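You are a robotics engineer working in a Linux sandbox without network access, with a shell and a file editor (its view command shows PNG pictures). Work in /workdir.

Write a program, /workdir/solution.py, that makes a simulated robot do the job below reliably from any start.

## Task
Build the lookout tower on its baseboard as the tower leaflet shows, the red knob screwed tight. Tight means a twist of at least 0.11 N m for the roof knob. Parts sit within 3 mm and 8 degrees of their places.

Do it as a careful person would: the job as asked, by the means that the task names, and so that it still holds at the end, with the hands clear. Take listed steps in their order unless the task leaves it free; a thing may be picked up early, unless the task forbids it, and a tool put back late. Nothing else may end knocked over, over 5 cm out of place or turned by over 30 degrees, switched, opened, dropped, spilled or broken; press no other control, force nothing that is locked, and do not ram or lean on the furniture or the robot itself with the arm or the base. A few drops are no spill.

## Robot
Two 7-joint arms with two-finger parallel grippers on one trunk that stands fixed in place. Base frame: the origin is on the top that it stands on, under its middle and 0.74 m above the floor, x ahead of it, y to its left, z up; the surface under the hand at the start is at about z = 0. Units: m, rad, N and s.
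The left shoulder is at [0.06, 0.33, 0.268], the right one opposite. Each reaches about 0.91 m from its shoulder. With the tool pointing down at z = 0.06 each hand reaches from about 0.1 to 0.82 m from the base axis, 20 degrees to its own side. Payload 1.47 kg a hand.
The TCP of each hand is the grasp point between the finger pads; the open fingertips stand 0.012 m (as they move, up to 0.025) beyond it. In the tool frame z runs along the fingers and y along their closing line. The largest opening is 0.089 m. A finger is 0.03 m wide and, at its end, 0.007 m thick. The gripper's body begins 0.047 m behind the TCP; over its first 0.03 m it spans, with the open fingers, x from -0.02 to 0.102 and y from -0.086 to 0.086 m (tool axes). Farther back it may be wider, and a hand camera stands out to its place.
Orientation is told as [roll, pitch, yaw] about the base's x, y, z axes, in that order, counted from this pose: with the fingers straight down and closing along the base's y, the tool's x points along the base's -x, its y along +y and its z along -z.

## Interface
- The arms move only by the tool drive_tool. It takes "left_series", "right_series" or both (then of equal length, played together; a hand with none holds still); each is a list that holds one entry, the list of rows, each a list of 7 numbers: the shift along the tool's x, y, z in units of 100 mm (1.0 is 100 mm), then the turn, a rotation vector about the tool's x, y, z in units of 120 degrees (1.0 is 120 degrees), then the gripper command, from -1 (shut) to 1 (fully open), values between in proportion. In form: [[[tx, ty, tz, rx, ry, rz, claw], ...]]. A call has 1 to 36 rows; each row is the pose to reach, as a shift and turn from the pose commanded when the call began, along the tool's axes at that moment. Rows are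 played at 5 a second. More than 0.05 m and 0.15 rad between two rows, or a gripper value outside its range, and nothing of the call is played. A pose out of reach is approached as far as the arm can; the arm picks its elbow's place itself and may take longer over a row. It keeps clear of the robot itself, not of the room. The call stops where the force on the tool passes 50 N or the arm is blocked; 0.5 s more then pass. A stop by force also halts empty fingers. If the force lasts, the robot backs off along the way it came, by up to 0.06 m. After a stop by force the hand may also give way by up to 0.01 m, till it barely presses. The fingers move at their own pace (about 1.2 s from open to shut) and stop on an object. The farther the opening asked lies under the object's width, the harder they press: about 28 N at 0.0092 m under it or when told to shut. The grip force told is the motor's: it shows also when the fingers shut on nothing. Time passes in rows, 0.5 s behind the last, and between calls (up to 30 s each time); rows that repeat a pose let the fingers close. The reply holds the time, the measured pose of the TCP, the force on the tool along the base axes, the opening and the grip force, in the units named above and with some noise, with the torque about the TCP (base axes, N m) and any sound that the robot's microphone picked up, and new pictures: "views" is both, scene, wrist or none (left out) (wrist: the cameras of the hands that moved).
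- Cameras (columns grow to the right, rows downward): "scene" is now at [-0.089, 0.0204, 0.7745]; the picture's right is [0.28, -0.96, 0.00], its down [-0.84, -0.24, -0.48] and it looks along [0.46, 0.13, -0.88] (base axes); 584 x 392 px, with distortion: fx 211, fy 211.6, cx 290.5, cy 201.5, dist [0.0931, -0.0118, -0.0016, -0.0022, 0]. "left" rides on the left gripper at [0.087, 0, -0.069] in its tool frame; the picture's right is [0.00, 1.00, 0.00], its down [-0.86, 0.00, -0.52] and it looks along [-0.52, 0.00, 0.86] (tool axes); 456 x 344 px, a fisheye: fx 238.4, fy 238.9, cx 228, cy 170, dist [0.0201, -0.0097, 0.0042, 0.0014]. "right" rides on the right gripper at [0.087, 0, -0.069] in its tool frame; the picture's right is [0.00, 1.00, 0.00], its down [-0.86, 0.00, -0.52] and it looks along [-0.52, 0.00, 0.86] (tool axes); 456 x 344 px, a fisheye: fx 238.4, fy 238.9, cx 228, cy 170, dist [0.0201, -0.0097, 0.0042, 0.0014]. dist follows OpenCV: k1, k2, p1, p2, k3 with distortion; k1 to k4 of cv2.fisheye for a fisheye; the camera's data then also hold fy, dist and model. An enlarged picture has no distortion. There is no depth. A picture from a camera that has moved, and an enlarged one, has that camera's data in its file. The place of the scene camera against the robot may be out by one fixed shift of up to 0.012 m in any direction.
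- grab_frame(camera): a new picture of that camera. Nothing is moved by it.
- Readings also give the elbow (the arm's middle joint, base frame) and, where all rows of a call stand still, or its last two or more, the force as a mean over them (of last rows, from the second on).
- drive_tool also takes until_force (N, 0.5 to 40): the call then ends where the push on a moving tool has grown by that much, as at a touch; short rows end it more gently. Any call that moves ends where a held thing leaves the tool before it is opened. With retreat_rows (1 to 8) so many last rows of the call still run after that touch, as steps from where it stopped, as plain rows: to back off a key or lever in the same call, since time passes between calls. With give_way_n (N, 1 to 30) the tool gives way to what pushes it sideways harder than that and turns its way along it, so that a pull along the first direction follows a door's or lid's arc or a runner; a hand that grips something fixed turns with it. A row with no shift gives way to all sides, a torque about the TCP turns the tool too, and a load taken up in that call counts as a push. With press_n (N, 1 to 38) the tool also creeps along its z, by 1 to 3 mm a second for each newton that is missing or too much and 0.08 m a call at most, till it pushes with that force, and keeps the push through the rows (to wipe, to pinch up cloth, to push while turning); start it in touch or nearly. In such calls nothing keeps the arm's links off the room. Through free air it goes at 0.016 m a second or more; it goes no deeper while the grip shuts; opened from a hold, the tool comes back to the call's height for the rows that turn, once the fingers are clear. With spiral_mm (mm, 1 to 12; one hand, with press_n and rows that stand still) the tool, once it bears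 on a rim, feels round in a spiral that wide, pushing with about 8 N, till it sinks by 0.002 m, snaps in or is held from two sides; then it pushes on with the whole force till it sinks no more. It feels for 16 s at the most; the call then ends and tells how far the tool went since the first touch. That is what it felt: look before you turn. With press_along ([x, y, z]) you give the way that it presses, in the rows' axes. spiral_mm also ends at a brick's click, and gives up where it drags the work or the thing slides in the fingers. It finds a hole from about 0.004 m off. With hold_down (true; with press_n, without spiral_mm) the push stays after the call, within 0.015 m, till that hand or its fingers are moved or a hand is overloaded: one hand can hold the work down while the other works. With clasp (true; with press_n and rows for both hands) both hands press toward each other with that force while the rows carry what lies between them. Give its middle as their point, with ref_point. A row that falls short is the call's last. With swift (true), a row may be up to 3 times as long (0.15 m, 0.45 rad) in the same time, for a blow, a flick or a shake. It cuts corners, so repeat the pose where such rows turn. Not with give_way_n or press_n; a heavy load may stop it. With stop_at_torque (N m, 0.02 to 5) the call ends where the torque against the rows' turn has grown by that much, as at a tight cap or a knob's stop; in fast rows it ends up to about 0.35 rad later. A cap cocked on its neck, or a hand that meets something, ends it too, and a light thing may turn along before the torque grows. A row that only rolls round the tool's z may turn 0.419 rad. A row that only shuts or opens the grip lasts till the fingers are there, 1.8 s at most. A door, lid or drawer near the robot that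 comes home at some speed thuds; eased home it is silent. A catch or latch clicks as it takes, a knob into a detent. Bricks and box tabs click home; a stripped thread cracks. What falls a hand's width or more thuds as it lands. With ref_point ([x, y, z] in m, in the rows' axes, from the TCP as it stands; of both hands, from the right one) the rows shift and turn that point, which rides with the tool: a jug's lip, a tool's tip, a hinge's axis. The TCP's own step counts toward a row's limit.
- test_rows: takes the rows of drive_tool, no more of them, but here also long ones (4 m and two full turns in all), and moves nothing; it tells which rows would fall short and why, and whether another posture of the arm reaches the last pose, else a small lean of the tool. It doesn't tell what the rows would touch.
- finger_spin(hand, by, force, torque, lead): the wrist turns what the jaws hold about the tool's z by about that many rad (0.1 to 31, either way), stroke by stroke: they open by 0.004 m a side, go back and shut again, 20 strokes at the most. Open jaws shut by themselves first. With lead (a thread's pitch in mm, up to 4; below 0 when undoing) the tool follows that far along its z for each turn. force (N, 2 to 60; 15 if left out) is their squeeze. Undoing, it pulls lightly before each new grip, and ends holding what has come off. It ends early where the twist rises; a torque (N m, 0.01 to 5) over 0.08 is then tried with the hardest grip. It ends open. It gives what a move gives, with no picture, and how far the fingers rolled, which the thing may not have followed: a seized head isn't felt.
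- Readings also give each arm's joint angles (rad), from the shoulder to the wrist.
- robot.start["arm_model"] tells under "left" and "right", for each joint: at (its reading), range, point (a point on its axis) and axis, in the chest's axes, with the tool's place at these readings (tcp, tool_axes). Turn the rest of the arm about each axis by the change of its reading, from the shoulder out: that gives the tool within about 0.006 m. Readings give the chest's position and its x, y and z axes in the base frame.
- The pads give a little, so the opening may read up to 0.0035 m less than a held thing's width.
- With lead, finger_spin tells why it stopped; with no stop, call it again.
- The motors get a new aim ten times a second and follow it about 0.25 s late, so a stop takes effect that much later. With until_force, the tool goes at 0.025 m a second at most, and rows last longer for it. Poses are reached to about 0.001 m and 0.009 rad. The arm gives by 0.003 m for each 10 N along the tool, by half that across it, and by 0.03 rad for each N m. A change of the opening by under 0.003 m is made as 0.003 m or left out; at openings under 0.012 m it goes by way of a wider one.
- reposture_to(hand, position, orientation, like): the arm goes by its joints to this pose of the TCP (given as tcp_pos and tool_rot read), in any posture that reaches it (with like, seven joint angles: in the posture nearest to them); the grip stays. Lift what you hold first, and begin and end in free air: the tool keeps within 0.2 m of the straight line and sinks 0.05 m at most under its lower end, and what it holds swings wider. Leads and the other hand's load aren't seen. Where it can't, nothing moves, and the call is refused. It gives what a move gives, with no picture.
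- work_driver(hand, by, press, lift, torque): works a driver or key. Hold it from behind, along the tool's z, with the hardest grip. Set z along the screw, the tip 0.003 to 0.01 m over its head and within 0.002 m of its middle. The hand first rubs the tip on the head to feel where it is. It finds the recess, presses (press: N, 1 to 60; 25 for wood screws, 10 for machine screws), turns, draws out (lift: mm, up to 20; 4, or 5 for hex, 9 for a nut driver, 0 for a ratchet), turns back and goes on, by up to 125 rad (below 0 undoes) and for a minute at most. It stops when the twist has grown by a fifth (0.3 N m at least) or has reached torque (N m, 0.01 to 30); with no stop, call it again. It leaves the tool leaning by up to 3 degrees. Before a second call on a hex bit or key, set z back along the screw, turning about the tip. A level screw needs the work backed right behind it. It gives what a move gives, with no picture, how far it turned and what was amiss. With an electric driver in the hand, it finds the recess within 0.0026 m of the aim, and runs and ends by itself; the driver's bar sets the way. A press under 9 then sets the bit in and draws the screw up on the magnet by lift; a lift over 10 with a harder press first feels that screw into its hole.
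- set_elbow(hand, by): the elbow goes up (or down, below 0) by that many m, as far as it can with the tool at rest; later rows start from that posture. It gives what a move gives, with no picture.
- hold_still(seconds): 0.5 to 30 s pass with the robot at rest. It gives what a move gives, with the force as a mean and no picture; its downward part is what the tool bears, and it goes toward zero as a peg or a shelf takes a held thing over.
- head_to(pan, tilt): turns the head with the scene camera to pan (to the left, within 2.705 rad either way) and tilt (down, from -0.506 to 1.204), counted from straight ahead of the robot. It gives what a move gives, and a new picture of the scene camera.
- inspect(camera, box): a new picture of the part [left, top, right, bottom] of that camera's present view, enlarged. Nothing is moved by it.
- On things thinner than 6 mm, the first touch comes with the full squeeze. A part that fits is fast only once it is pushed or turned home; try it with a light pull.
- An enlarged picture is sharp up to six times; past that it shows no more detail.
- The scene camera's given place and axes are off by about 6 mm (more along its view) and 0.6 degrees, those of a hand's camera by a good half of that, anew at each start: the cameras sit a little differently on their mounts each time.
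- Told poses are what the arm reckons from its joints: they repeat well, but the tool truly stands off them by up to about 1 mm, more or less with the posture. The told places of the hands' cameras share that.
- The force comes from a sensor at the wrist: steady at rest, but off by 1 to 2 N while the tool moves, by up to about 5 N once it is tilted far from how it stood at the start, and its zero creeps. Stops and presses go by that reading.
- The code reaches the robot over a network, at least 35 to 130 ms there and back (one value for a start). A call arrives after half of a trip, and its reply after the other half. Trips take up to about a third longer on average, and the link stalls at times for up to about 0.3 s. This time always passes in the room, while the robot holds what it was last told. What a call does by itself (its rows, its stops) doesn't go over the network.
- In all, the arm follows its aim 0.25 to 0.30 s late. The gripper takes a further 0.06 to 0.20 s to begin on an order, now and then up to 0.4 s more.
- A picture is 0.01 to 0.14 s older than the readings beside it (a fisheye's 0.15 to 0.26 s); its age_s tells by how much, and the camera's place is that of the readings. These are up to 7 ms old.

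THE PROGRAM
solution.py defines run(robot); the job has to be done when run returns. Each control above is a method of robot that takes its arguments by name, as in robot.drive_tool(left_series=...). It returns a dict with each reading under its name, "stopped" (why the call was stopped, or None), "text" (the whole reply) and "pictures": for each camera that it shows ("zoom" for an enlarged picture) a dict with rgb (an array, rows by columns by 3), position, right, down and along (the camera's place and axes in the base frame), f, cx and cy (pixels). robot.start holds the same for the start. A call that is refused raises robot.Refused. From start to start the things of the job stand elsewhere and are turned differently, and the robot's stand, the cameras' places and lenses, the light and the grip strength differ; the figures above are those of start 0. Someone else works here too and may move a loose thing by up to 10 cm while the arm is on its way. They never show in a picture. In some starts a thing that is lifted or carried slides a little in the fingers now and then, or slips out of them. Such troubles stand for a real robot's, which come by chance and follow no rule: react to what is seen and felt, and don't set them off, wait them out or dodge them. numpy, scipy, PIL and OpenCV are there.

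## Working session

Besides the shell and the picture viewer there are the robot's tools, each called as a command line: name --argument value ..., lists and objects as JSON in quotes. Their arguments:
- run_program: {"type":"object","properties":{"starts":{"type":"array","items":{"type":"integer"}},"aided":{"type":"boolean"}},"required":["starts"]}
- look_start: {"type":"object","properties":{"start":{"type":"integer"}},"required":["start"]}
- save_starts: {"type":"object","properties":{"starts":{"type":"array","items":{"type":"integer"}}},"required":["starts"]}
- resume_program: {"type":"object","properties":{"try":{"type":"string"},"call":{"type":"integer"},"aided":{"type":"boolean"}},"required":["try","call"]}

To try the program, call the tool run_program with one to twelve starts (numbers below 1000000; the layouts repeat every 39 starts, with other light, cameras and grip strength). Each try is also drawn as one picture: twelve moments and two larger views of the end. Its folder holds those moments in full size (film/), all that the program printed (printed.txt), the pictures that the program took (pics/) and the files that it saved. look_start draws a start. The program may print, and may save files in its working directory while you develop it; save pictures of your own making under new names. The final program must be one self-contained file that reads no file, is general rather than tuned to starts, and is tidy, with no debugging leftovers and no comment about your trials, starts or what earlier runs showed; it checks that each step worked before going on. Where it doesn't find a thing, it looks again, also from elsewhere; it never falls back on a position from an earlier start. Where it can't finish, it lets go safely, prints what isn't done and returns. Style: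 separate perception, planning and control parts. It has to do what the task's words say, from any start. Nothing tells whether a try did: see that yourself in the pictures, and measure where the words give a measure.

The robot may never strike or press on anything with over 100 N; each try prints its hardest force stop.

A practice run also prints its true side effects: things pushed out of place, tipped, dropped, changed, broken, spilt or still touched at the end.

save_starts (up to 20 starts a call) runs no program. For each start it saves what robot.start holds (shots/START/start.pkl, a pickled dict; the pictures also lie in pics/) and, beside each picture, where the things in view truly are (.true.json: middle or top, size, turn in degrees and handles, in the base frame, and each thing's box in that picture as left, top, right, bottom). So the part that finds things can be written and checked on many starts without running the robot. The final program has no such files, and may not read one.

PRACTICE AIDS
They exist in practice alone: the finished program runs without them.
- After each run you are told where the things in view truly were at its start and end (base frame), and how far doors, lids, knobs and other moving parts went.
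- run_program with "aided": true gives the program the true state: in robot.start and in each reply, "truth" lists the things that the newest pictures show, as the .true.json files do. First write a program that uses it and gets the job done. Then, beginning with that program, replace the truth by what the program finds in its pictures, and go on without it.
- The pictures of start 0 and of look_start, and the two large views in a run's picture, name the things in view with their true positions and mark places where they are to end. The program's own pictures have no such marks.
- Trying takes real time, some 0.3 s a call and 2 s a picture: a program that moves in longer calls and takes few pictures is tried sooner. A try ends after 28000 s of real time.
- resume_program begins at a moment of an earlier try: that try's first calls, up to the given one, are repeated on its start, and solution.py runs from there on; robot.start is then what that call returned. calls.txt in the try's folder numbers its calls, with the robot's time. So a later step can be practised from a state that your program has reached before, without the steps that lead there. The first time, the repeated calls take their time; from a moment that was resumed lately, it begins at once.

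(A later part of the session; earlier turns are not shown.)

run_program --starts '[90,91,92,93,94,95,96,97,98,99,100,101]'

```text
start 90: the program ran to its end; ended at 1199 s after 558 calls; force stops 0; side effects: none; picture: runs/033_start90/film.png
truly, at the start (base frame, m): tower baseboard middle [0.272, 0.035, 0.018], turned 66.0 degrees; tower leg middle [0.234, 0.485, 0.067], turned -93.0 degrees; tower leg middle [0.231, 0.423, 0.067], turned -93.0 degrees; tower leg middle [0.228, 0.361, 0.067], turned -93.0 degrees; tower leg middle [0.225, 0.299, 0.067], turned -93.0 degrees; brace frame middle [0.372, 0.435, 0.022], turned -93.0 degrees; tower platform middle [0.184, -0.212, 0.06], turned -157.0 degrees; lookout room middle [0.208, -0.379, 0.031], turned 156.0 degrees; tower roof middle [0.34, -0.194, 0.027], turned -176.0 degrees; toy ladder middle [0.197, 0.174, 0.007], turned 168.0 degrees; roof knob middle [0.336, -0.392, 0.021], turned 98.0 degrees; tower leaflet middle [0.603, -0.185, 0.133], turned -90.0 degrees; steamer leaflet middle [0.604, 0.285, 0.133], turned -90.0 degrees; lookout board middle [0.333, -0.292, 0.005], turned -91.0 degrees; trestle board middle [0.319, 0.387, 0.009], turned -93.0 degrees
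truly, at the end (base frame, m): tower baseboard middle [0.272, 0.035, 0.018], turned 66.0 degrees; tower leg middle [0.276, -0.007, 0.079], turned 116.0 degrees; tower leg middle [0.305, 0.059, 0.079], turned -68.0 degrees; tower leg middle [0.211, 0.022, 0.079], turned -126.0 degrees; tower leg middle [0.239, 0.088, 0.079], turned -88.0 degrees; brace frame middle [0.258, 0.041, 0.074], turned 66.0 degrees; tower platform middle [0.259, 0.041, 0.178], turned 156.0 degrees; lookout room middle [0.259, 0.041, 0.16], turned 66.0 degrees; tower roof middle [0.259, 0.041, 0.2], turned 66.0 degrees; toy ladder middle [0.32, 0.013, 0.089], turned -114.0 degrees; roof knob middle [0.259, 0.041, 0.234], turned 151.0 degrees; long notched log middle [0.372, -0.649, 0.145], turned -91.0 degrees; short rough log middle [0.172, -0.65, 0.137], turned -92.0 degrees; long rough log middle [0.218, -0.67, 0.137], turned -91.0 degrees; shortest rough log middle [0.125, -0.64, 0.137], turned -90.0 degrees; long notched log middle [0.407, -0.65, 0.145], turned -91.0 degrees
truly, parts that move: mitre lock knob turns from 0 (shut) to 120 (open) degrees: -0 at the start, -0 to -0 on the way, -0 at the end; mitre gauge head turns from 0 (shut) to 60 (open) degrees: -0 at the start, -0 to -0 on the way, -0 at the end
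roof: the roof is not where it was
knob: the knob is not where it was
The knob took a twist of 0.16 N m.
The tower is built.

start 91: the program ran to its end; ended at 931 s after 438 calls; force stops 0; side effects: none; picture: runs/033_start91/film.png
truly, at the start (base frame, m): tower baseboard middle [0.286, 0.112, 0.018], turned 67.0 degrees; tower leg middle [0.252, 0.532, 0.067], turned -104.0 degrees; tower leg middle [0.237, 0.472, 0.067], turned -104.0 degrees; tower leg middle [0.223, 0.411, 0.067], turned -104.0 degrees; tower leg middle [0.208, 0.351, 0.067], turned -104.0 degrees; brace frame middle [0.378, 0.457, 0.022], turned -104.0 degrees; tower platform middle [0.194, -0.127, 0.061], turned 134.0 degrees; lookout room middle [0.318, -0.319, 0.031], turned 135.0 degrees; tower roof middle [0.344, -0.144, 0.027], turned -106.0 degrees; toy ladder middle [0.424, 0.333, 0.077], turned -32.0 degrees; roof knob middle [0.454, -0.331, 0.018], turned -65.0 degrees; steamer leaflet middle [0.604, 0.335, 0.133], turned -90.0 degrees; tower leaflet middle [0.597, -0.118, 0.133], turned -89.0 degrees; trestle board middle [0.318, 0.42, 0.009], turned -104.0 degrees; lookout board middle [0.323, -0.213, 0.005], turned -81.0 degrees
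truly, at the end (base frame, m): tower baseboard middle [0.286, 0.112, 0.018], turned 67.0 degrees; tower leg middle [0.291, 0.071, 0.079], turned -133.0 degrees; tower leg middle [0.319, 0.137, 0.079], turned 91.0 degrees; tower leg middle [0.252, 0.165, 0.079], turned -168.0 degrees; tower leg middle [0.225, 0.098, 0.079], turned -154.0 degrees; brace frame middle [0.272, 0.118, 0.074], turned 157.0 degrees; tower platform middle [0.272, 0.118, 0.178], turned 157.0 degrees; lookout room middle [0.272, 0.118, 0.16], turned -113.0 degrees; tower roof middle [0.273, 0.118, 0.2], turned -23.0 degrees; toy ladder middle [0.334, 0.092, 0.089], turned -113.0 degrees; roof knob middle [0.272, 0.118, 0.234], turned 143.0 degrees; long rough log middle [0.218, -0.62, 0.137], turned -91.0 degrees; long notched log middle [0.372, -0.599, 0.145], turned -90.0 degrees; short rough log middle [0.172, -0.6, 0.137], turned -91.0 degrees; longest rough log middle [0.305, -0.65, 0.137], turned -89.0 degrees; shortest rough log middle [0.125, -0.59, 0.137], turned -90.0 degrees
The knob took a twist of 0.16 N m.
The tower is built.

start 92: the program ran to its end; ended at 1051 s after 497 calls; force stops 0; side effects: none; picture: runs/033_start92/film.png
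truly, at the start (base frame, m): tower baseboard middle [0.307, 0.13, 0.018], turned -108.0 degrees; tower leg middle [0.247, 0.51, 0.067], turned -90.0 degrees; tower leg middle [0.247, 0.448, 0.067], turned -90.0 degrees; tower leg middle [0.247, 0.386, 0.067], turned -90.0 degrees; tower leg middle [0.247, 0.324, 0.067], turned -90.0 degrees; brace frame middle [0.387, 0.467, 0.022], turned -90.0 degrees; tower platform middle [0.185, -0.152, 0.061], turned 30.0 degrees; lookout room middle [0.245, -0.31, 0.031], turned 14.0 degrees; tower roof middle [0.363, -0.181, 0.027], turned -59.0 degrees; toy ladder middle [0.147, 0.369, 0.068], turned -83.0 degrees; roof knob middle [0.315, -0.34, 0.021], turned 87.0 degrees; steamer leaflet middle [0.604, 0.285, 0.133], turned -90.0 degrees; trestle board middle [0.337, 0.417, 0.009], turned -90.0 degrees; tower leaflet middle [0.595, -0.164, 0.133], turned -91.0 degrees; lookout board middle [0.306, -0.269, 0.005], turned -95.0 degrees; long notched log middle [0.442, -0.65, 0.145], turned -90.0 degrees
truly, at the end (base frame, m): tower baseboard middle [0.307, 0.13, 0.018], turned -108.0 degrees; tower leg middle [0.298, 0.171, 0.079], turned 50.0 degrees; tower leg middle [0.277, 0.102, 0.079], turned -86.0 degrees; tower leg middle [0.345, 0.081, 0.079], turned -119.0 degrees; tower leg middle [0.367, 0.149, 0.079], turned -82.0 degrees; brace frame middle [0.322, 0.126, 0.074], turned -18.0 degrees; tower platform middle [0.322, 0.126, 0.178], turned -18.0 degrees; lookout room middle [0.322, 0.126, 0.16], turned 72.0 degrees; tower roof middle [0.322, 0.126, 0.2], turned 72.0 degrees; toy ladder middle [0.257, 0.146, 0.089], turned 72.0 degrees; roof knob middle [0.322, 0.126, 0.234], turned -108.0 degrees;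 long notched log middle [0.372, -0.649, 0.145], turned -90.0 degrees; short rough log middle [0.172, -0.65, 0.137], turned -91.0 degrees; long rough log middle [0.218, -0.67, 0.137], turned -91.0 degrees; shortest rough log middle [0.125, -0.64, 0.137], turned -90.0 degrees; long notched log middle [0.407, -0.65, 0.145], turned -91.0 degrees
leg 2: the leg slipped out of the fingers
The knob took a twist of 0.16 N m.
The tower is built.

start 93: the program ran to its end; ended at 1055 s after 466 calls; force stops 0; side effects: none; picture: runs/033_start93/film.png
truly, at the start (base frame, m): tower baseboard middle [0.321, -0.074, 0.018], turned -180.0 degrees; tower leg middle [0.219, 0.375, 0.067], turned -95.0 degrees; tower leg middle [0.214, 0.313, 0.067], turned -95.0 degrees; tower leg middle [0.208, 0.251, 0.067], turned -95.0 degrees; tower leg middle [0.203, 0.19, 0.067], turned -95.0 degrees; brace frame middle [0.355, 0.32, 0.022], turned -95.0 degrees; tower platform middle [0.212, -0.362, 0.061], turned 77.0 degrees; lookout room middle [0.176, -0.495, 0.031], turned 89.0 degrees; tower roof middle [0.368, -0.274, 0.027], turned 160.0 degrees; toy ladder middle [0.292, 0.234, 0.077], turned -152.0 degrees; roof knob middle [0.463, -0.437, 0.012], turned 22.0 degrees; tower leaflet middle [0.58, -0.299, 0.133], turned -91.0 degrees; lookout board middle [0.284, -0.382, 0.005], turned -95.0 degrees; steamer leaflet middle [0.604, 0.185, 0.133], turned -90.0 degrees; long notched log middle [0.442, -0.75, 0.145], turned -90.0 degrees; long notched log middle [0.477, -0.75, 0.145], turned -90.0 degrees
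truly, at the end (base frame, m): tower baseboard middle [0.322, -0.074, 0.018], turned -180.0 degrees; tower leg middle [0.285, -0.053, 0.079], turned -122.0 degrees; tower leg middle [0.286, -0.125, 0.079], turned -116.0 degrees; tower leg middle [0.358, -0.124, 0.079], turned 75.0 degrees; tower leg middle [0.357, -0.052, 0.079], turned -21.0 degrees; brace frame middle [0.322, -0.088, 0.074], turned 180.0 degrees; tower platform middle [0.322, -0.088, 0.178], turned 0.0 degrees; lookout room middle [0.321, -0.088, 0.16], turned 0.0 degrees; tower roof middle [0.322, -0.088, 0.2], turned -90.0 degrees; toy ladder middle [0.321, -0.02, 0.089], turned 0.0 degrees; roof knob middle [0.322, -0.088, 0.234], turned -45.0 degrees; long notched log middle [0.372, -0.749, 0.145], turned -90.0 degrees; short rough log middle [0.172, -0.75, 0.137], turned -91.0 degrees; long rough log middle [0.218, -0.77, 0.137], turned -91.0 degrees; shortest rough log middle [0.125, -0.74, 0.137], turned -90.0 degrees; mitre lock knob middle [0.017, -0.72, 0.187], turned to -0.0 degrees (shut 0.0, open 120.0)
truly, parts that move: mitre lock knob turns from 0 (shut) to 120 (open) degrees: -0 at the start, -0 to -0 on the way, -0 at the end; mitre gauge head turns from 0 (shut) to 60 (open) degrees: -0 at the start, -0 to -0 on the way, -0 at the end
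The knob took a twist of 0.18 N m.
The tower is built.

start 94: the program ran to its end; ended at 829 s after 512 calls; force stops 0; side effects: none; picture: runs/033_start94/film.png
truly, at the start (base frame, m): tower baseboard middle [0.304, -0.102, 0.018], turned 71.0 degrees; tower leg middle [0.195, 0.338, 0.067], turned -90.0 degrees; tower leg middle [0.195, 0.276, 0.067], turned -90.0 degrees; tower leg middle [0.195, 0.214, 0.067], turned -90.0 degrees; tower leg middle [0.195, 0.152, 0.067], turned -90.0 degrees; brace frame middle [0.335, 0.295, 0.022], turned -90.0 degrees; tower platform middle [0.213, -0.406, 0.061], turned 37.0 degrees; lookout room middle [0.437, -0.433, 0.031], turned -172.0 degrees; tower roof middle [0.356, -0.282, 0.027], turned 87.0 degrees; toy ladder middle [0.484, 0.163, 0.042], turned -90.0 degrees; roof knob middle [0.374, -0.504, 0.021], turned -167.0 degrees; long notched log middle [0.407, -0.75, 0.145], turned -91.0 degrees; long notched log middle [0.442, -0.75, 0.145], turned -90.0 degrees; lookout board middle [0.34, -0.393, 0.005], turned -88.0 degrees; long notched log middle [0.372, -0.749, 0.145], turned -90.0 degrees; long notched log middle [0.477, -0.75, 0.145], turned -90.0 degrees
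truly, at the end (base frame, m): tower baseboard middle [0.304, -0.103, 0.018], turned 71.0 degrees; tower leg middle [0.234, 0.539, 0.01], turned -95.0 degrees; tower leg middle [0.268, -0.052, 0.079], turned -104.0 degrees; tower leg middle [0.336, -0.076, 0.079], turned -52.0 degrees; tower leg middle [0.313, -0.143, 0.079], turned -17.0 degrees; brace frame middle [0.335, 0.295, 0.022], turned -90.0 degrees; tower platform middle [0.213, -0.406, 0.061], turned 37.0 degrees; lookout room middle [0.437, -0.433, 0.031], turned -172.0 degrees; tower roof middle [0.356, -0.282, 0.027], turned 87.0 degrees; toy ladder middle [0.484, 0.163, 0.042], turned -90.0 degrees; roof knob middle [0.374, -0.504, 0.021], turned -167.0 degrees; long notched log middle [0.372, -0.749, 0.145], turned -90.0 degrees; short rough log middle [0.172, -0.75, 0.137], turned -91.0 degrees; long rough log middle [0.218, -0.77, 0.137], turned -91.0 degrees; shortest rough log middle [0.125, -0.74, 0.137], turned -90.0 degrees; mitre lock knob middle [0.017, -0.72, 0.187], turned to -0.0 degrees (shut 0.0, open 120.0)
truly, parts that move: mitre lock knob turns from 0 (shut) to 120 (open) degrees: -0 at the start, -0 to -0 on the way, -0 at the end
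leg 4: the leg slipped out of the fingers
leg 4: no way to take the leg
leg 4: no way to take the leg
leg 4: no way to take the leg
leg 4: no way to take the leg
leg 4: no way to take the leg
leg 4: no way to take the leg
leg 4: no way to take the leg
leg 4: no way to take the leg
leg 4: no way to take the leg
leg 4: no way to take the leg
leg 4: no way to take the leg
leg 4: no way to take the leg
leg 4: no way to take the leg
leg 4: no way to take the leg
leg 4: no way to take the leg
Giving up: the leg 4 could not be fitted
Not done: leg 4, brace frame, platform, lookout room, roof, knob, ladder

start 95: the program ran to its end; ended at 1153 s after 558 calls; force stops 0; side effects: none; picture: runs/033_start95/film.png
truly, at the start (base frame, m): tower baseboard middle [0.259, 0.005, 0.018], turned -14.0 degrees; tower leg middle [0.179, 0.381, 0.067], turned -90.0 degrees; tower leg middle [0.179, 0.319, 0.067], turned -90.0 degrees; tower leg middle [0.18, 0.257, 0.067], turned -90.0 degrees; tower leg middle [0.18, 0.195, 0.067], turned -90.0 degrees; brace frame middle [0.319, 0.339, 0.022], turned -90.0 degrees; tower platform middle [0.187, -0.228, 0.061], turned 96.0 degrees; lookout room middle [0.241, -0.487, 0.029], turned 107.0 degrees; tower roof middle [0.386, -0.229, 0.026], turned 21.0 degrees; toy ladder middle [0.232, 0.223, 0.077], turned -31.0 degrees; roof knob middle [0.27, -0.357, 0.021], turned 140.0 degrees; steamer leaflet middle [0.604, 0.185, 0.133], turned -90.0 degrees; tower leaflet middle [0.589, -0.259, 0.133], turned -90.0 degrees; lookout board middle [0.3, -0.352, 0.005], turned -101.0 degrees; trestle board middle [0.269, 0.288, 0.009], turned -90.0 degrees
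truly, at the end (base frame, m): tower baseboard middle [0.259, 0.005, 0.018], turned -14.0 degrees; tower leg middle [0.219, -0.007, 0.079], turned -128.0 degrees; tower leg middle [0.306, 0.046, 0.079], turned -169.0 degrees; tower leg middle [0.236, 0.063, 0.079], turned -129.0 degrees; tower leg middle [0.289, -0.024, 0.079], turned -51.0 degrees; brace frame middle [0.262, 0.019, 0.074], turned -14.0 degrees; tower platform middle [0.262, 0.02, 0.178], turned -14.0 degrees; lookout room middle [0.262, 0.02, 0.16], turned -104.0 degrees; tower roof middle [0.262, 0.02, 0.2], turned 76.0 degrees; toy ladder middle [0.246, -0.046, 0.089], turned 166.0 degrees; roof knob middle [0.262, 0.02, 0.234], turned 139.0 degrees; long notched log middle [0.372, -0.749, 0.145], turned -91.0 degrees; short rough log middle [0.172, -0.75, 0.137], turned -92.0 degrees; long rough log middle [0.218, -0.77, 0.137], turned -91.0 degrees; shortest rough log middle [0.125, -0.74, 0.137], turned -90.0 degrees; mitre lock knob middle [0.017, -0.72, 0.187], turned to -0.0 degrees (shut 0.0, open 120.0)
truly, parts that move: mitre lock knob turns from 0 (shut) to 120 (open) degrees: -0 at the start, -0 to -0 on the way, -0 at the end; mitre gauge head turns from 0 (shut) to 60 (open) degrees: -0 at the start, -0 to -0 on the way, -0 at the end
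lookout room: something has been moved
roof: the roof is not where it was
The knob took a twist of 0.17 N m.
The tower is built.

start 96: the program ran to its end; ended at 966 s after 446 calls; force stops 0; side effects: none; picture: runs/033_start96/film.png
truly, at the start (base frame, m): tower baseboard middle [0.253, 0.151, 0.018], turned 26.0 degrees; tower leg middle [0.259, 0.529, 0.067], turned -93.0 degrees; tower leg middle [0.256, 0.468, 0.067], turned -93.0 degrees; tower leg middle [0.253, 0.406, 0.067], turned -93.0 degrees; tower leg middle [0.25, 0.344, 0.067], turned -93.0 degrees; brace frame middle [0.396, 0.48, 0.022], turned -93.0 degrees; tower platform middle [0.189, -0.195, 0.061], turned -97.0 degrees; lookout room middle [0.221, -0.348, 0.031], turned -69.0 degrees; tower roof middle [0.34, -0.087, 0.027], turned 39.0 degrees; toy ladder middle [0.297, 0.462, 0.077], turned -111.0 degrees; roof knob middle [0.411, -0.231, 0.021], turned 38.0 degrees; tower leaflet middle [0.595, -0.137, 0.133], turned -88.0 degrees; trestle board middle [0.344, 0.432, 0.009], turned -93.0 degrees; lookout board middle [0.283, -0.221, 0.005], turned -79.0 degrees
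truly, at the end (base frame, m): tower baseboard middle [0.253, 0.151, 0.018], turned 26.0 degrees; tower leg middle [0.23, 0.116, 0.079], turned -178.0 degrees; tower leg middle [0.198, 0.181, 0.079], turned 117.0 degrees; tower leg middle [0.295, 0.148, 0.079], turned -88.0 degrees; tower leg middle [0.263, 0.212, 0.079], turned -150.0 degrees; brace frame middle [0.246, 0.164, 0.074], turned -154.0 degrees; tower platform middle [0.246, 0.164, 0.178], turned 115.0 degrees; lookout room middle [0.247, 0.164, 0.16], turned -155.0 degrees; tower roof middle [0.247, 0.164, 0.2], turned 25.0 degrees; toy ladder middle [0.276, 0.103, 0.089], turned -154.0 degrees; roof knob middle [0.246, 0.164, 0.234], turned 110.0 degrees; long rough log middle [0.218, -0.62, 0.137], turned -91.0 degrees; long notched log middle [0.372, -0.599, 0.145], turned -90.0 degrees; short rough log middle [0.172, -0.6, 0.137], turned -91.0 degrees; longest rough log middle [0.305, -0.65, 0.137], turned -89.0 degrees; long notched log middle [0.407, -0.6, 0.145], turned -91.0 degrees
truly, parts that move: mitre gauge head turns from 0 (shut) to 60 (open) degrees: -0 at the start, -0 to -0 on the way, -0 at the end
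The knob took a twist of 0.17 N m.
The tower is built.

start 97: the program ran to its end; ended at 1189 s after 559 calls; force stops 0; side effects: none; picture: runs/033_start97/film.png
truly, at the start (base frame, m): tower baseboard middle [0.268, 0.098, 0.018], turned 59.0 degrees; tower leg middle [0.188, 0.474, 0.067], turned -70.0 degrees; tower leg middle [0.21, 0.415, 0.067], turned -70.0 degrees; tower leg middle [0.231, 0.357, 0.067], turned -70.0 degrees; tower leg middle [0.252, 0.299, 0.067], turned -70.0 degrees; brace frame middle [0.335, 0.481, 0.022], turned -70.0 degrees; tower platform middle [0.195, -0.202, 0.061], turned 43.0 degrees; lookout room middle [0.177, -0.349, 0.031], turned -123.0 degrees; tower roof middle [0.377, -0.128, 0.027], turned -98.0 degrees; toy ladder middle [0.353, 0.394, 0.077], turned 96.0 degrees; roof knob middle [0.338, -0.246, 0.021], turned -12.0 degrees; steamer leaflet middle [0.604, 0.285, 0.133], turned -90.0 degrees; tower leaflet middle [0.579, -0.184, 0.133], turned -91.0 degrees; lookout board middle [0.308, -0.24, 0.005], turned -86.0 degrees; trestle board middle [0.305, 0.417, 0.009], turned -70.0 degrees; long notched log middle [0.442, -0.65, 0.145], turned -90.0 degrees
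truly, at the end (base frame, m): tower baseboard middle [0.268, 0.098, 0.018], turned 59.0 degrees; tower leg middle [0.304, 0.118, 0.079], turned -71.0 degrees; tower leg middle [0.205, 0.093, 0.079], turned -125.0 degrees; tower leg middle [0.242, 0.155, 0.079], turned 176.0 degrees; tower leg middle [0.267, 0.056, 0.079], turned 174.0 degrees; brace frame middle [0.255, 0.106, 0.074], turned 149.0 degrees; tower platform middle [0.255, 0.106, 0.178], turned -31.0 degrees; lookout room middle [0.255, 0.106, 0.16], turned -121.0 degrees; tower roof middle [0.255, 0.106, 0.2], turned -31.0 degrees; toy ladder middle [0.313, 0.071, 0.089], turned 60.0 degrees; roof knob middle [0.255, 0.106, 0.234], turned -144.0 degrees; long notched log middle [0.372, -0.649, 0.145], turned -90.0 degrees; short rough log middle [0.172, -0.65, 0.137], turned -91.0 degrees; long rough log middle [0.218, -0.67, 0.137], turned -91.0 degrees; shortest rough log middle [0.125, -0.64, 0.137], turned -90.0 degrees; long notched log middle [0.407, -0.65, 0.145], turned -91.0 degrees
truly, parts that move: mitre gauge head turns from 0 (shut) to 60 (open) degrees: -0 at the start, -0 to -0 on the way, -0 at the end; mitre lock knob turns from 0 (shut) to 120 (open) degrees: -0 at the start, -0 to -0 on the way, -0 at the end
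brace frame: the brace frame slipped out of the fingers
lookout room: something has been moved
The knob took a twist of 0.18 N m.
ladder: the ladder slipped out of the fingers
The tower is built.

start 98: the program ran to its end; ended at 1024 s after 466 calls; force stops 0; side effects: none; picture: runs/033_start98/film.png
truly, at the start (base frame, m): tower baseboard middle [0.259, 0.04, 0.018], turned 56.0 degrees; tower leg middle [0.219, 0.512, 0.067], turned -81.0 degrees; tower leg middle [0.228, 0.45, 0.067], turned -81.0 degrees; tower leg middle [0.238, 0.389, 0.067], turned -81.0 degrees; tower leg middle [0.247, 0.328, 0.067], turned -81.0 degrees; brace frame middle [0.364, 0.491, 0.022], turned -81.0 degrees; tower platform middle [0.199, -0.184, 0.061], turned -160.0 degrees; lookout room middle [0.436, -0.337, 0.031], turned -37.0 degrees; tower roof middle [0.441, -0.139, 0.027], turned 173.0 degrees; toy ladder middle [0.279, 0.375, 0.077], turned 87.0 degrees; roof knob middle [0.343, -0.327, 0.021], turned -116.0 degrees; tower leaflet middle [0.604, -0.125, 0.133], turned -90.0 degrees; steamer leaflet middle [0.604, 0.335, 0.133], turned -90.0 degrees; lookout board middle [0.327, -0.243, 0.005], turned -93.0 degrees; trestle board middle [0.322, 0.434, 0.009], turned -81.0 degrees
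truly, at the end (base frame, m): tower baseboard middle [0.259, 0.04, 0.018], turned 56.0 degrees; tower leg middle [0.257, -0.002, 0.079], turned 67.0 degrees; tower leg middle [0.296, 0.058, 0.079], turned -54.0 degrees; tower leg middle [0.197, 0.038, 0.079], turned 128.0 degrees; tower leg middle [0.236, 0.098, 0.079], turned -50.0 degrees; brace frame middle [0.246, 0.048, 0.074], turned -34.0 degrees; tower platform middle [0.246, 0.048, 0.178], turned 146.0 degrees; lookout room middle [0.247, 0.048, 0.16], turned 56.0 degrees; tower roof middle [0.247, 0.048, 0.2], turned 56.0 degrees; toy ladder middle [0.303, 0.01, 0.089], turned 56.0 degrees; roof knob middle [0.246, 0.048, 0.234], turned 100.0 degrees; long rough log middle [0.218, -0.62, 0.137], turned -91.0 degrees; long notched log middle [0.372, -0.599, 0.145], turned -90.0 degrees; short rough log middle [0.172, -0.6, 0.137], turned -91.0 degrees; longest rough log middle [0.305, -0.65, 0.137], turned -89.0 degrees; shortest rough log middle [0.125, -0.59, 0.137], turned -90.0 degrees
truly, parts that move: mitre lock knob turns from 0 (shut) to 120 (open) degrees: -0 at the start, -0 to -0 on the way, -0 at the end; mitre gauge head turns from 0 (shut) to 60 (open) degrees: -0 at the start, -0 to -0 on the way, -0 at the end
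brace frame: the brace frame slipped out of the fingers
The knob took a twist of 0.18 N m.
The tower is built.

start 99: the program ran to its end; ended at 1131 s after 499 calls; force stops 0; side effects: none; picture: runs/033_start99/film.png
truly, at the start (base frame, m): tower baseboard middle [0.348, 0.088, 0.018], turned 114.0 degrees; tower leg middle [0.221, 0.539, 0.067], turned -86.0 degrees; tower leg middle [0.226, 0.477, 0.067], turned -86.0 degrees; tower leg middle [0.231, 0.416, 0.067], turned -86.0 degrees; tower leg middle [0.236, 0.354, 0.067], turned -86.0 degrees; brace frame middle [0.364, 0.507, 0.022], turned -86.0 degrees; tower platform middle [0.195, -0.139, 0.061], turned -171.0 degrees; lookout room middle [0.177, -0.248, 0.031], turned 171.0 degrees; tower roof middle [0.411, -0.184, 0.027], turned 88.0 degrees; toy ladder middle [0.511, 0.385, 0.07], turned 157.0 degrees; roof knob middle [0.477, -0.31, 0.012], turned 147.0 degrees; tower leaflet middle [0.588, -0.076, 0.133], turned -89.0 degrees; lookout board middle [0.294, -0.198, 0.005], turned -97.0 degrees; steamer leaflet middle [0.604, 0.385, 0.133], turned -90.0 degrees; trestle board middle [0.318, 0.453, 0.009], turned -86.0 degrees
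truly, at the end (base frame, m): tower baseboard middle [0.348, 0.088, 0.018], turned 114.0 degrees; tower leg middle [0.382, 0.064, 0.079], turned -90.0 degrees; tower leg middle [0.353, 0.129, 0.079], turned 47.0 degrees; tower leg middle [0.287, 0.1, 0.079], turned 100.0 degrees; tower leg middle [0.316, 0.035, 0.079], turned 118.0 degrees; brace frame middle [0.334, 0.082, 0.074], turned 113.0 degrees; tower platform middle [0.334, 0.082, 0.178], turned -67.0 degrees; lookout room middle [0.334, 0.082, 0.16], turned 23.0 degrees; tower roof middle [0.335, 0.082, 0.2], turned 113.0 degrees; toy ladder middle [0.397, 0.109, 0.089], turned 113.0 degrees; roof knob middle [0.334, 0.082, 0.234], turned 161.0 degrees; long rough log middle [0.218, -0.57, 0.137], turned -91.0 degrees; long notched log middle [0.372, -0.549, 0.145], turned -91.0 degrees; short rough log middle [0.172, -0.55, 0.137], turned -92.0 degrees; longest rough log middle [0.305, -0.6, 0.137], turned -89.0 degrees; long notched log middle [0.407, -0.55, 0.145], turned -91.0 degrees
truly, parts that move: mitre lock knob turns from 0 (shut) to 120 (open) degrees: -0 at the start, -0 to -0 on the way, -0 at the end; mitre gauge head turns from 0 (shut) to 60 (open) degrees: -0 at the start, -0 to -0 on the way, -0 at the end
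The knob took a twist of 0.20 N m.
The tower is built.

start 100: the program ran to its end; ended at 1112 s after 498 calls; force stops 0; side effects: none; picture: runs/033_start100/film.png
truly, at the start (base frame, m): tower baseboard middle [0.347, 0.062, 0.018], turned -169.0 degrees; tower leg middle [0.208, 0.477, 0.067], turned -98.0 degrees; tower leg middle [0.199, 0.416, 0.067], turned -98.0 degrees; tower leg middle [0.19, 0.355, 0.067], turned -98.0 degrees; tower leg middle [0.182, 0.293, 0.067], turned -98.0 degrees; brace frame middle [0.341, 0.415, 0.022], turned -98.0 degrees; tower platform middle [0.26, -0.173, 0.061], turned -173.0 degrees; lookout room middle [0.179, -0.367, 0.031], turned 80.0 degrees; tower roof middle [0.405, -0.173, 0.027], turned 41.0 degrees; toy ladder middle [0.403, 0.237, 0.077], turned 159.0 degrees; roof knob middle [0.389, -0.281, 0.021], turned 91.0 degrees; steamer leaflet middle [0.604, 0.285, 0.133], turned -90.0 degrees; tower leaflet middle [0.587, -0.205, 0.133], turned -88.0 degrees; trestle board middle [0.284, 0.373, 0.009], turned -98.0 degrees; lookout board middle [0.306, -0.268, 0.005], turned -87.0 degrees
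truly, at the end (base frame, m): tower baseboard middle [0.347, 0.062, 0.018], turned -169.0 degrees; tower leg middle [0.378, 0.09, 0.079], turned -145.0 degrees; tower leg middle [0.392, 0.019, 0.079], turned 33.0 degrees; tower leg middle [0.321, 0.005, 0.079], turned 125.0 degrees; tower leg middle [0.308, 0.076, 0.079], turned 123.0 degrees; brace frame middle [0.35, 0.047, 0.074], turned -169.0 degrees; tower platform middle [0.35, 0.048, 0.178], turned 11.0 degrees; lookout room middle [0.35, 0.047, 0.16], turned -169.0 degrees; tower roof middle [0.35, 0.048, 0.2], turned 101.0 degrees; toy ladder middle [0.337, 0.114, 0.089], turned -169.0 degrees; roof knob middle [0.35, 0.048, 0.234], turned 163.0 degrees; long notched log middle [0.372, -0.649, 0.145], turned -90.0 degrees; short rough log middle [0.172, -0.65, 0.137], turned -91.0 degrees; long rough log middle [0.218, -0.67, 0.137], turned -91.0 degrees; shortest rough log middle [0.125, -0.64, 0.137], turned -90.0 degrees; long notched log middle [0.407, -0.65, 0.145], turned -91.0 degrees
truly, parts that move: mitre lock knob turns from 0 (shut) to 120 (open) degrees: -0 at the start, -0 to -0 on the way, -0 at the end; mitre gauge head turns from 0 (shut) to 60 (open) degrees: -0 at the start, -0 to -0 on the way, -0 at the end
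leg 2: the leg slipped out of the fingers
The knob took a twist of 0.16 N m.
The tower is built.

start 101: the program ran to its end; ended at 976 s after 446 calls; force stops 0; side effects: none; picture: runs/033_start101/film.png
truly, at the start (base frame, m): tower baseboard middle [0.311, 0.177, 0.018], turned 179.0 degrees; tower leg middle [0.247, 0.611, 0.067], turned -89.0 degrees; tower leg middle [0.248, 0.549, 0.067], turned -89.0 degrees; tower leg middle [0.249, 0.487, 0.067], turned -89.0 degrees; tower leg middle [0.25, 0.425, 0.067], turned -89.0 degrees; brace frame middle [0.388, 0.57, 0.022], turned -89.0 degrees; tower platform middle [0.392, -0.262, 0.061], turned 97.0 degrees; lookout room middle [0.231, -0.153, 0.031], turned 9.0 degrees; tower roof middle [0.346, -0.122, 0.027], turned -114.0 degrees; toy ladder middle [0.472, 0.459, 0.077], turned -75.0 degrees; roof knob middle [0.225, -0.307, 0.021], turned -44.0 degrees; tower leaflet middle [0.604, -0.075, 0.133], turned -90.0 degrees; steamer leaflet middle [0.604, 0.385, 0.133], turned -90.0 degrees; lookout board middle [0.316, -0.151, 0.005], turned -73.0 degrees; trestle board middle [0.339, 0.52, 0.009], turned -89.0 degrees
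truly, at the end (base frame, m): tower baseboard middle [0.311, 0.177, 0.018], turned 179.0 degrees; tower leg middle [0.347, 0.197, 0.079], turned -24.0 degrees; tower leg middle [0.275, 0.198, 0.079], turned 156.0 degrees; tower leg middle [0.275, 0.126, 0.079], turned 89.0 degrees; tower leg middle [0.347, 0.126, 0.079], turned 91.0 degrees; brace frame middle [0.311, 0.162, 0.074], turned 179.0 degrees; tower platform middle [0.311, 0.162, 0.178], turned 179.0 degrees; lookout room middle [0.311, 0.162, 0.16], turned 179.0 degrees; tower roof middle [0.311, 0.162, 0.2], turned -90.0 degrees; toy ladder middle [0.311, 0.23, 0.089], turned 179.0 degrees; roof knob middle [0.311, 0.162, 0.234], turned 149.0 degrees; long rough log middle [0.218, -0.57, 0.137], turned -91.0 degrees; long notched log middle [0.372, -0.549, 0.145], turned -91.0 degrees; short rough log middle [0.172, -0.55, 0.137], turned -92.0 degrees; longest rough log middle [0.305, -0.6, 0.137], turned -89.0 degrees; long notched log middle [0.407, -0.55, 0.145], turned -91.0 degrees
truly, parts that move: mitre lock knob turns from 0 (shut) to 120 (open) degrees: -0 at the start, -0 to -0 on the way, -0 at the end; mitre gauge head turns from 0 (shut) to 60 (open) degrees: -0 at the start, -0 to -0 on the way, -0 at the end
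The knob took a twist of 0.17 N m.
The tower is built.
```

```bash
cd /workdir; ls runs/033_start94/pics/*.png | tail -12; grep -n "" runs/033_start94/calls.txt | sed -n 150,215p | cut -d: -f2 | tr '\n' ';'; python3 - <<'E'
import glob,cv2,numpy as np
fs=sorted(glob.glob('/workdir/runs/033_start94/pics/*.png'))[-3:]
ims=[cv2.resize(cv2.imread(f),(420,420)) for f in fs]
cv2.imwrite('/tmp/m.png',np.hstack(ims))
E
```

```text
runs/033_start94/pics/520_zoom.png
runs/033_start94/pics/524_zoom.png
runs/033_start94/pics/528_zoom.png
runs/033_start94/pics/531_zoom.png
runs/033_start94/pics/534_zoom.png
runs/033_start94/pics/537_zoom.png
runs/033_start94/pics/541_zoom.png
runs/033_start94/pics/545_zoom.png
runs/033_start94/pics/549_zoom.png
runs/033_start94/pics/552_zoom.png
runs/033_start94/pics/555_zoom.png
runs/033_start94/pics/558_zoom.png
150 295.6 s hold_still;151 295.7 s inspect;152 298.5 s reposture_to;153 298.6 s test_rows;154 299.8 s hold_still;155 299.9 s inspect;156 307.5 s drive_tool;157 308.4 s drive_tool;158 309.5 s hold_still;159 309.6 s inspect;160 310.9 s drive_tool;161 312.0 s hold_still;162 312.1 s inspect;163 313.1 s drive_tool;164 316.3 s drive_tool;165 317.8 s drive_tool;166 325.6 s drive_tool;167 326.7 s hold_still;168 326.9 s inspect;169 328.4 s drive_tool;170 330.5 s reposture_to;171 330.6 s test_rows;172 331.8 s hold_still;173 331.9 s inspect;174 341.1 s drive_tool;175 342.3 s hold_still;176 342.4 s inspect;177 345.3 s drive_tool;178 346.9 s drive_tool;179 352.5 s drive_tool;180 354.0 s drive_tool;181 359.2 s drive_tool;182 360.6 s reposture_to;183 363.5 s reposture_to;184 364.6 s hold_still;185 364.8 s inspect;186 367.2 s reposture_to;187 368.3 s hold_still;188 368.4 s inspect;189 370.2 s reposture_to;190 371.3 s hold_still;191 371.5 s inspect;192 374.9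 s reposture_to;193 376.9 s reposture_to;194 378.7 s reposture_to;195 379.8 s hold_still;196 379.9 s inspect;197 383.1 s reposture_to;198 384.2 s hold_still;199 384.4 s inspect;200 389.9 s reposture_to;201 391.1 s hold_still;202 391.2 s inspect;203 394.8 s reposture_to;204 395.9 s hold_still;205 396.1 s inspect;206 399.8 s reposture_to;207 400.9 s hold_still;208 401.1 s inspect;209 402.8 s reposture_to;210 403.9 s hold_still;211 404.1 s inspect;212 407.2 s reposture_to;213 408.4 s hold_still;214 408.5 s inspect;215 413.1 s reposture_to;
```

View /tmp/m.png

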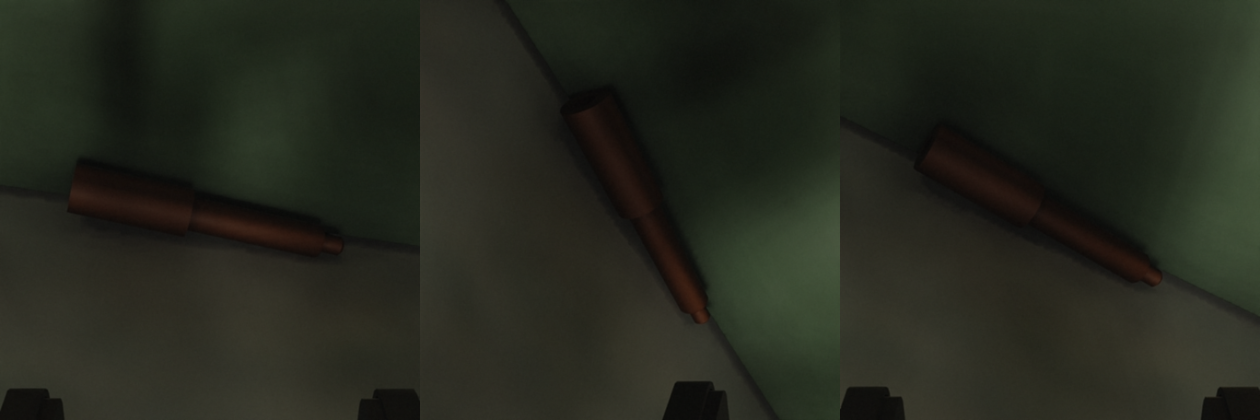

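```bash
cd /workdir; cp solution.py dev/solution_033.py; cat dev/t_roll.py dev/t_seq.py; cat /tmp/noise0.txt /tmp/noise1.txt | grep -v "knob x3$" | awk 'NF>3'; cat dev/devlog.py; cat dev/m_unscrew.py
```

```text
"""t_roll.py seed n : a leg dropped near the rack or on the way, rolled until it meets something"""
import sys; ARGS=sys.argv[1:]; sys.argv=sys.argv[:1]
exec(open('/workdir/dev/t_seq.py').read().split("if __name__")[0]); exec(open('/workdir/dev/why.py').read())
rng=np.random.default_rng(int(ARGS[0]))
def blocked(w,t,P):
    sk=apply(P,t.part.shape.skin)
    col=min(np.linalg.norm(sk[:,:2]-a.shoulder[:2],axis=1).min()-0.063 for a in w.arms.values())
    pole=np.linalg.norm(sk[:,:2],axis=1).min()-0.05
    return min(col,pole,w.wall-sk[:,1].max(),w.thing_gaps(sk,0.0,[t]).min(),w.floor_gaps(sk+EZ*0.001,0.0).min()+0.0005)<0
def scene(rng):
    path=SURVEYS[rng.integers(len(SURVEYS))]; w=world_of(path)
    legs=[t for t in w.loose if t.part is LEG]; rng.shuffle(legs)
    t=legs[0]; home=t.middle
    for st,l in zip(STEPS[:3],legs[1:]): l.place=w.tower.seat(st); w.tower.built[st]=l
    def rest(spot,yaw):
        P=LEG.resting(spot*[1,1,0],yaw,90); return shifted(P,EZ*w.level_at(apply(P,np.outer([0.005,0.024,0.045],EZ))).max())
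    while True:
        drop=home+(w.tower.place[:3,3]-home)*max(0,rng.uniform(-1,1)); yaw=rng.uniform(0,7)
        spot=drop+heading(yaw-np.pi/2)*rng.uniform(0,0.08)+rng.normal(0,0.015,3)
        if not blocked(w,t,rest(spot,yaw)): break
    d=heading(yaw)*rng.choice([-1,1]); P=rest(spot,yaw)
    for k in range(int(rng.exponential(0.07)/0.002)):
        Q=rest(spot+d*0.002,yaw)
        if blocked(w,t,Q) or Q[2,3]>P[2,3]+1e-4 or Q[0,3]<-0.03: break
        spot,P=spot+d*0.002,Q
    t.place=P
    return path,w,t
if __name__=='__main__':
  for n in range(int(ARGS[1])):
    path,w,t=scene(rng)
    if len(ARGS)>2 and str(n) not in ARGS[2:]: continue
    pl=planner_of(w); t0=time.time(); tr=pl.plan(STEPS[3])
    r=np.linalg.norm(apply(t.place,np.outer([0,0.115],EZ))[:,:2]-w.arms['left'].shoulder[:2],axis=1)
    print(n,path.split('start')[1],t.middle.round(3),t.place[:2,2].round(1),'r',r.round(2),'wall',round(w.wall-t.middle[1],2),describe(tr) if tr else 'NOPLAN',f'{time.time()-t0:.0f}s',flush=True)
    if not tr: why(pl,t,show=0)
exec(open('/workdir/dev/load.py').read())
def world_of(path):
    start=start_of(path); d=pickle.load(open(path+'/world.pkl','rb'))
    w=World(start,d['wall']); w.wall_doubt=0.008
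    w.leaflets=[Thing(LEAFLET,P,m) for P,m in d['leaflets']]
    w.boards=[Thing(PARTS[n],P) for n,P in d['boards']]; w.parts=[Thing(PARTS[n],P) for n,P in d['parts']]
    w.tower=Tower(w.parts[0])
    return w
def simulate(w,label,verbose=True,steps=STEPS):
    pl=planner_of(w); out=[]; t0=time.time()
    for step in steps:
        for k in range(6):
            t1=time.time(); tr=pl.plan(step)
            if tr is None: out.append(f'{step.label} NOPLAN {time.time()-t1:.0f}s'); break
            d=describe(tr)+(f' {time.time()-t1:.0f}s' if time.time()-t1>3 else '')
            if verbose or tr.cost>2 or not tr.final: out.append(d)
            tr.thing.place=tr.put.place
            if tr.final: w.tower.built[step]=tr.thing; break
        else: out.append('LOOP')
    print(label,f'{time.time()-t0:.0f}s',' | '.join(out),flush=True)
if __name__=='__main__':
    for path in SURVEYS:
        if len(sys.argv)>1 and path.split('start')[1] not in sys.argv[1:]: continue
        simulate(world_of(path),path.split('start')[1],len(sys.argv)==2)
1 37 70s ladder x3
2 37 62s ladder x3
3 37 70s ladder x3


# ---------------- dev only ----------------
import pickle, time, traceback
np.set_printoptions(precision=4, suppress=True, linewidth=200)
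VIEWS = []
_look = Hand.look
def _logged_look(self, point, radius):
    v = _look(self, point, radius)
    v.tag = f'{len(VIEWS):03d}'; v.side = self.side
    rec = dict(pic=self.rig.readings['pictures']['zoom'], side=self.side, tool=self.tool, width=self.width, point=np.array(point), radius=radius,
               joints={h.side: h.joints for h in (self, self.other)}, mount=self.device.mount.copy(), tint=self.device.table_tint, t=self.rig.readings['t'], truth=self.rig.readings.get('truth'),
               load=None if self.load is None else (self.load.thing.part.name, self.load.in_tool.copy()),
               parts=[(t.part.name, t.place.copy()) for t in self.world.things])
    VIEWS.append(None)
    pickle.dump(rec, open(f'v{v.tag}.pkl', 'wb'))
    return v
Hand.look = _logged_look
LOG = open('log.txt', 'w', buffering=1)
def _fmt(x):
    if isinstance(x, np.ndarray): return np.array2string(x, precision=3 if np.abs(x).max() < 1 and x.size == 3 and False else 2, separator=',').replace(' ', '')
    if isinstance(x, (float, np.floating)): return f'{x:.4g}'
    return str(x)
def note(*a):
    print(f'#{NCALL[0]}', *map(_fmt, a), file=LOG)
def describe(tr):
    f = lambda h: f"{np.degrees(angle_between(h.tool[:3,2],-EZ)):.0f}deg/{h.opening*1000:.0f}/{h.cost:.1f}"
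    return f"{tr.thing.part.name} at {np.round(tr.thing.middle,3)} tilt {np.degrees(tilt_of(tr.thing.place)):.0f} {tr.side} {f(tr.pick)}>{f(tr.put)}{'' if tr.final else ' REST'+str(np.round(tr.put.place[:2,3],2))}"
_call = Rig.call
NCALL = [0]
def _logged_call(self, control, **a):
    NCALL[0] += 1
    try:
        r = _call(self, control, **a)
    except Trouble as e:
        print(f'  #{NCALL[0]} {control} REFUSED {e}', file=LOG); raise
    if control == 'test_rows' and 'every row' not in r['text']:
        print(f'#{NCALL[0]} TEST', r['text'][:400], _fmt(np.array(self.readings[('left' if 'left_series' in a else 'right') + '_joint angles'])), file=LOG)
    if control not in ('inspect', 'hold_still', 'grab_frame', 'test_rows'):
        side = a.get('hand') or ('left' if 'left_series' in a else 'right')
        opts = {k: v for k, v in a.items() if k not in ('hand', 'left_series', 'right_series', 'position', 'orientation', 'like')}
        rows = len(a.get(side + '_series', [[]])[0])
        extra = [l for l in r['text'].split('\n') if l and not l.split(':')[0].startswith(('left_', 'right_', 'chest', 'head', 'left j', 'right j')) and not l.startswith('t:')]
        print(f"    .{NCALL[0]} t={r['t']} {control[:5]} {side[0]} n={rows} {opts or ''} p={r[side+'_tcp_pos']} r={r[side+'_tool_rot']} F={r[side+'_wrist_force']} T={r[side+'_ft_torque']} w={r[side+'_width']}", ' / '.join(extra)[:700], file=LOG)
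    return r
Rig.call = _logged_call
_move = Hand._move
def _logged_move(self, control, aim, **a):
    try: return _move(self, control, aim, **a)
    finally:
        if aim is not None: print('        err', _fmt((self.tool[:3, 3] - aim[:3, 3]) / MM), _fmt(np.degrees(turn_vector(self.tool @ inverse(aim)))), file=LOG)
Hand._move = _logged_move
_run = run
def run(robot):
    pickle.dump(robot.start, open('start.pkl', 'wb'))
    t0 = time.process_time()
    try:
        _run(robot)
    except Exception:
        traceback.print_exc(file=LOG); print(traceback.format_exc()[-500:])
    print('calls', NCALL[0], 'pics', len(VIEWS), 'cpu', round(time.process_time() - t0))

def run(robot):
    side = min(SIDES, key=lambda s: robot.start[s + '_tcp_pos'][2])
    for _ in range(4):
        r = robot.finger_spin(hand=side, by=-25.0, lead=-1.5, torque=0.3)
        print(side, repr(r['stopped']), r[side + '_tcp_pos'], r[side + '_width'], [l for l in r['text'].split('\n') if l and not l.startswith(('left', 'right', 'chest', 'head'))])
        if 'off' in (r['stopped'] or ''): break
```

```bash
cd /workdir; sed -n 1,125p dev/p40_pilot.py
```

```text
# ======================================================================================
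# Planning
# ======================================================================================

def carried(tools, points):
    """Points of the tool's frame for each of the tool poses."""
    return np.einsum('nij,kj->nki', tools[:, :3, :3], points) + tools[:, None, :3, 3]


def ball_gaps(centres, radii, other_centres, other_radii):
    distances = np.linalg.norm(centres[..., :, None, :] - other_centres[..., None, :, :], axis=-1)
    return (distances - radii[:, None] - other_radii).min((-1, -2))


class Load:
    """A thing in a hand, and the grasp by which it is held."""

    def __init__(self, thing, grasp):
        self.thing, self.grasp = thing, grasp
        self.rests_tried = 0

    @property
    def in_tool(self):
        return inverse(self.grasp.tool)

    @property
    def points(self):
        return apply(self.in_tool, self.thing.part.shape.skin)


class Pilot:
    """Finds free postures and ways for one arm while the other one stands still."""

    SWIVELS = (0.0, 0.45, -0.45, 0.9, -0.9)
    HAND_CENTRES = np.array([[0, -45, -45], [0, 45, -45], [0, -25, -5], [0, 25, -5], [0, 0, -110], [85, 0, -80]]) * MM
    HAND_RADII = np.array([50, 50, 35, 35, 58, 28]) * MM
    SHOULDER_BULGE = 0.143

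    def __init__(self, world, side):
        self.world, self.side, self.arm = world, side, world.arms[side]
        self.other_side = SIDES[side == 'left']
        self.other_joints = None
        self.mishaps = []

    def in_world(self, world):
        """The same pilot among other things."""
        pilot = copy.copy(self)
        pilot.world = world
        return pilot

    def _other_balls(self):
        other = self.world.arms[self.other_side]
        centres, radii = other.balls(self.other_joints)
        hand = carried(other.forward(self.other_joints)[0], self.HAND_CENTRES)
        return np.vstack([centres[0], hand[0]]), np.concatenate([radii, self.HAND_RADII])

    def link_gaps(self, joints):
        """How far the links stay off the room, the things and the other arm, and the hand off the links."""
        world = self.world
        centres, radii = self.arm.balls(joints)
        hand = carried(self.arm.forward(joints)[0], self.HAND_CENTRES)
        outer = np.s_[:, 4:]
        to_shoulder = np.linalg.norm(hand - world.arms[self.other_side].shoulder, axis=2)
        gaps = [world.room_gaps(centres, radii).min(1), world.floor_gaps(centres, radii).min(1),
                world.thing_gaps(centres, radii).min(1), world.column_gaps(centres, radii, [self.other_side]).min(1),
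                (to_shoulder - self.HAND_RADII).min(1) - self.SHOULDER_BULGE,
                world.column_gaps(centres[outer], radii[4:], [self.side]).min(1) + 0.012,
                ball_gaps(hand, self.HAND_RADII, centres[:, :2], radii[:2]) + AIR]
        if self.other_joints is not None:
            gaps.append(ball_gaps(np.concatenate([centres, hand], 1), np.concatenate([radii, self.HAND_RADII]),
                                  *self._other_balls()) - 0.02)
        return np.stack(gaps, 1)

    def hand_gaps(self, tools, width, load=None, skip=()):
        """How far the gripper and its load stay off everything, and above whatever may stand on the table."""
        centres, radii = gripper_balls(round(width / MM))
        if load:
            centres, radii = np.vstack([centres, load.points]), np.concatenate([radii, np.zeros(len(load.points))])
        centres = carried(tools, centres)
        headroom = (centres[..., 2] - radii).min(1) - self.world.TALLEST
        return np.column_stack([self.world.gaps(centres, radii, [load.thing, *skip] if load else skip), headroom])

    def gaps(self, joints, width, load=None):
        return np.hstack([self.link_gaps(joints), self.hand_gaps(self.arm.forward(joints)[0], width, load)])

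    def postures(self, tools):
        """For each tool pose the handiest free posture and what it costs (inf where there is none)."""
        tools = np.asarray(tools).reshape(-1, 4, 4)
        best, costs = np.zeros((len(tools), 7)), np.full(len(tools), np.inf)
        for swivel in self.SWIVELS:
            open_cases = np.flatnonzero(costs > abs(swivel) + 0.3)
            if not len(open_cases):
                break
            joints, reached = self.arm.solve(tools[open_cases], swivel)
            if not reached.any():
                continue
            joints, cases = joints[reached], open_cases[reached]
            gaps = self.link_gaps(joints).min(1)
            cost = np.where(gaps < 0.008, np.inf, abs(swivel) + 25 * np.maximum(0.04 - gaps, 0) + self.arm.strain(joints))
            better = cost < costs[cases]
            best[cases[better]], costs[cases[better]] = joints[better], cost[better]
        return best, costs

    def wariness(self, tools):
        """A cost for tool poses like those at which something has gone wrong before."""
        distances = np.array([[apart(tool, mishap) for mishap in self.mishaps] for tool in tools]).reshape(len(tools), -1, 2)
        near, alike = np.moveaxis(np.exp(-(distances / [0.04, 0.5]) ** 2), 2, 0)
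        return (near * (0.5 + alike)).sum(1)

    def free_between(self, a, b, width, load, least=AIR):
        """Whether the joints can go straight from a to b with the least gaps; the way may be as tight as its ends are."""
        shares = np.linspace(0, 1, int(np.abs(b - a)[:6].sum() / 0.04 + abs(b[6] - a[6]) / 0.15) + 3)
        gaps = self.gaps(a + shares[:, None] * (b - a), width, load)
        return bool(np.all(gaps >= np.minimum(least, np.minimum(gaps[0], gaps[-1]) - 2 * MM)))

    def _stopovers(self, start, goal):
        tools = self.arm.forward([start, (start + goal) / 2, goal])[0]
        inward = np.array([0.3, 0.45 * self.arm.shoulder[1], 0.42])
        vias = []
        for joints, tool in zip((start, (start + goal) / 2, goal), tools):
            upright = turn_onto(tool[:3, 2], -EZ) @ tool[:3, :3]
            targets = [shifted(tool, EZ * lift) for lift in (0.05, 0.11, 0.2)]
            targets += [pose(tool[:3, 3] + (inward - tool[:3, 3]) * share, upright) for share in (0.4, 1.0)]
```

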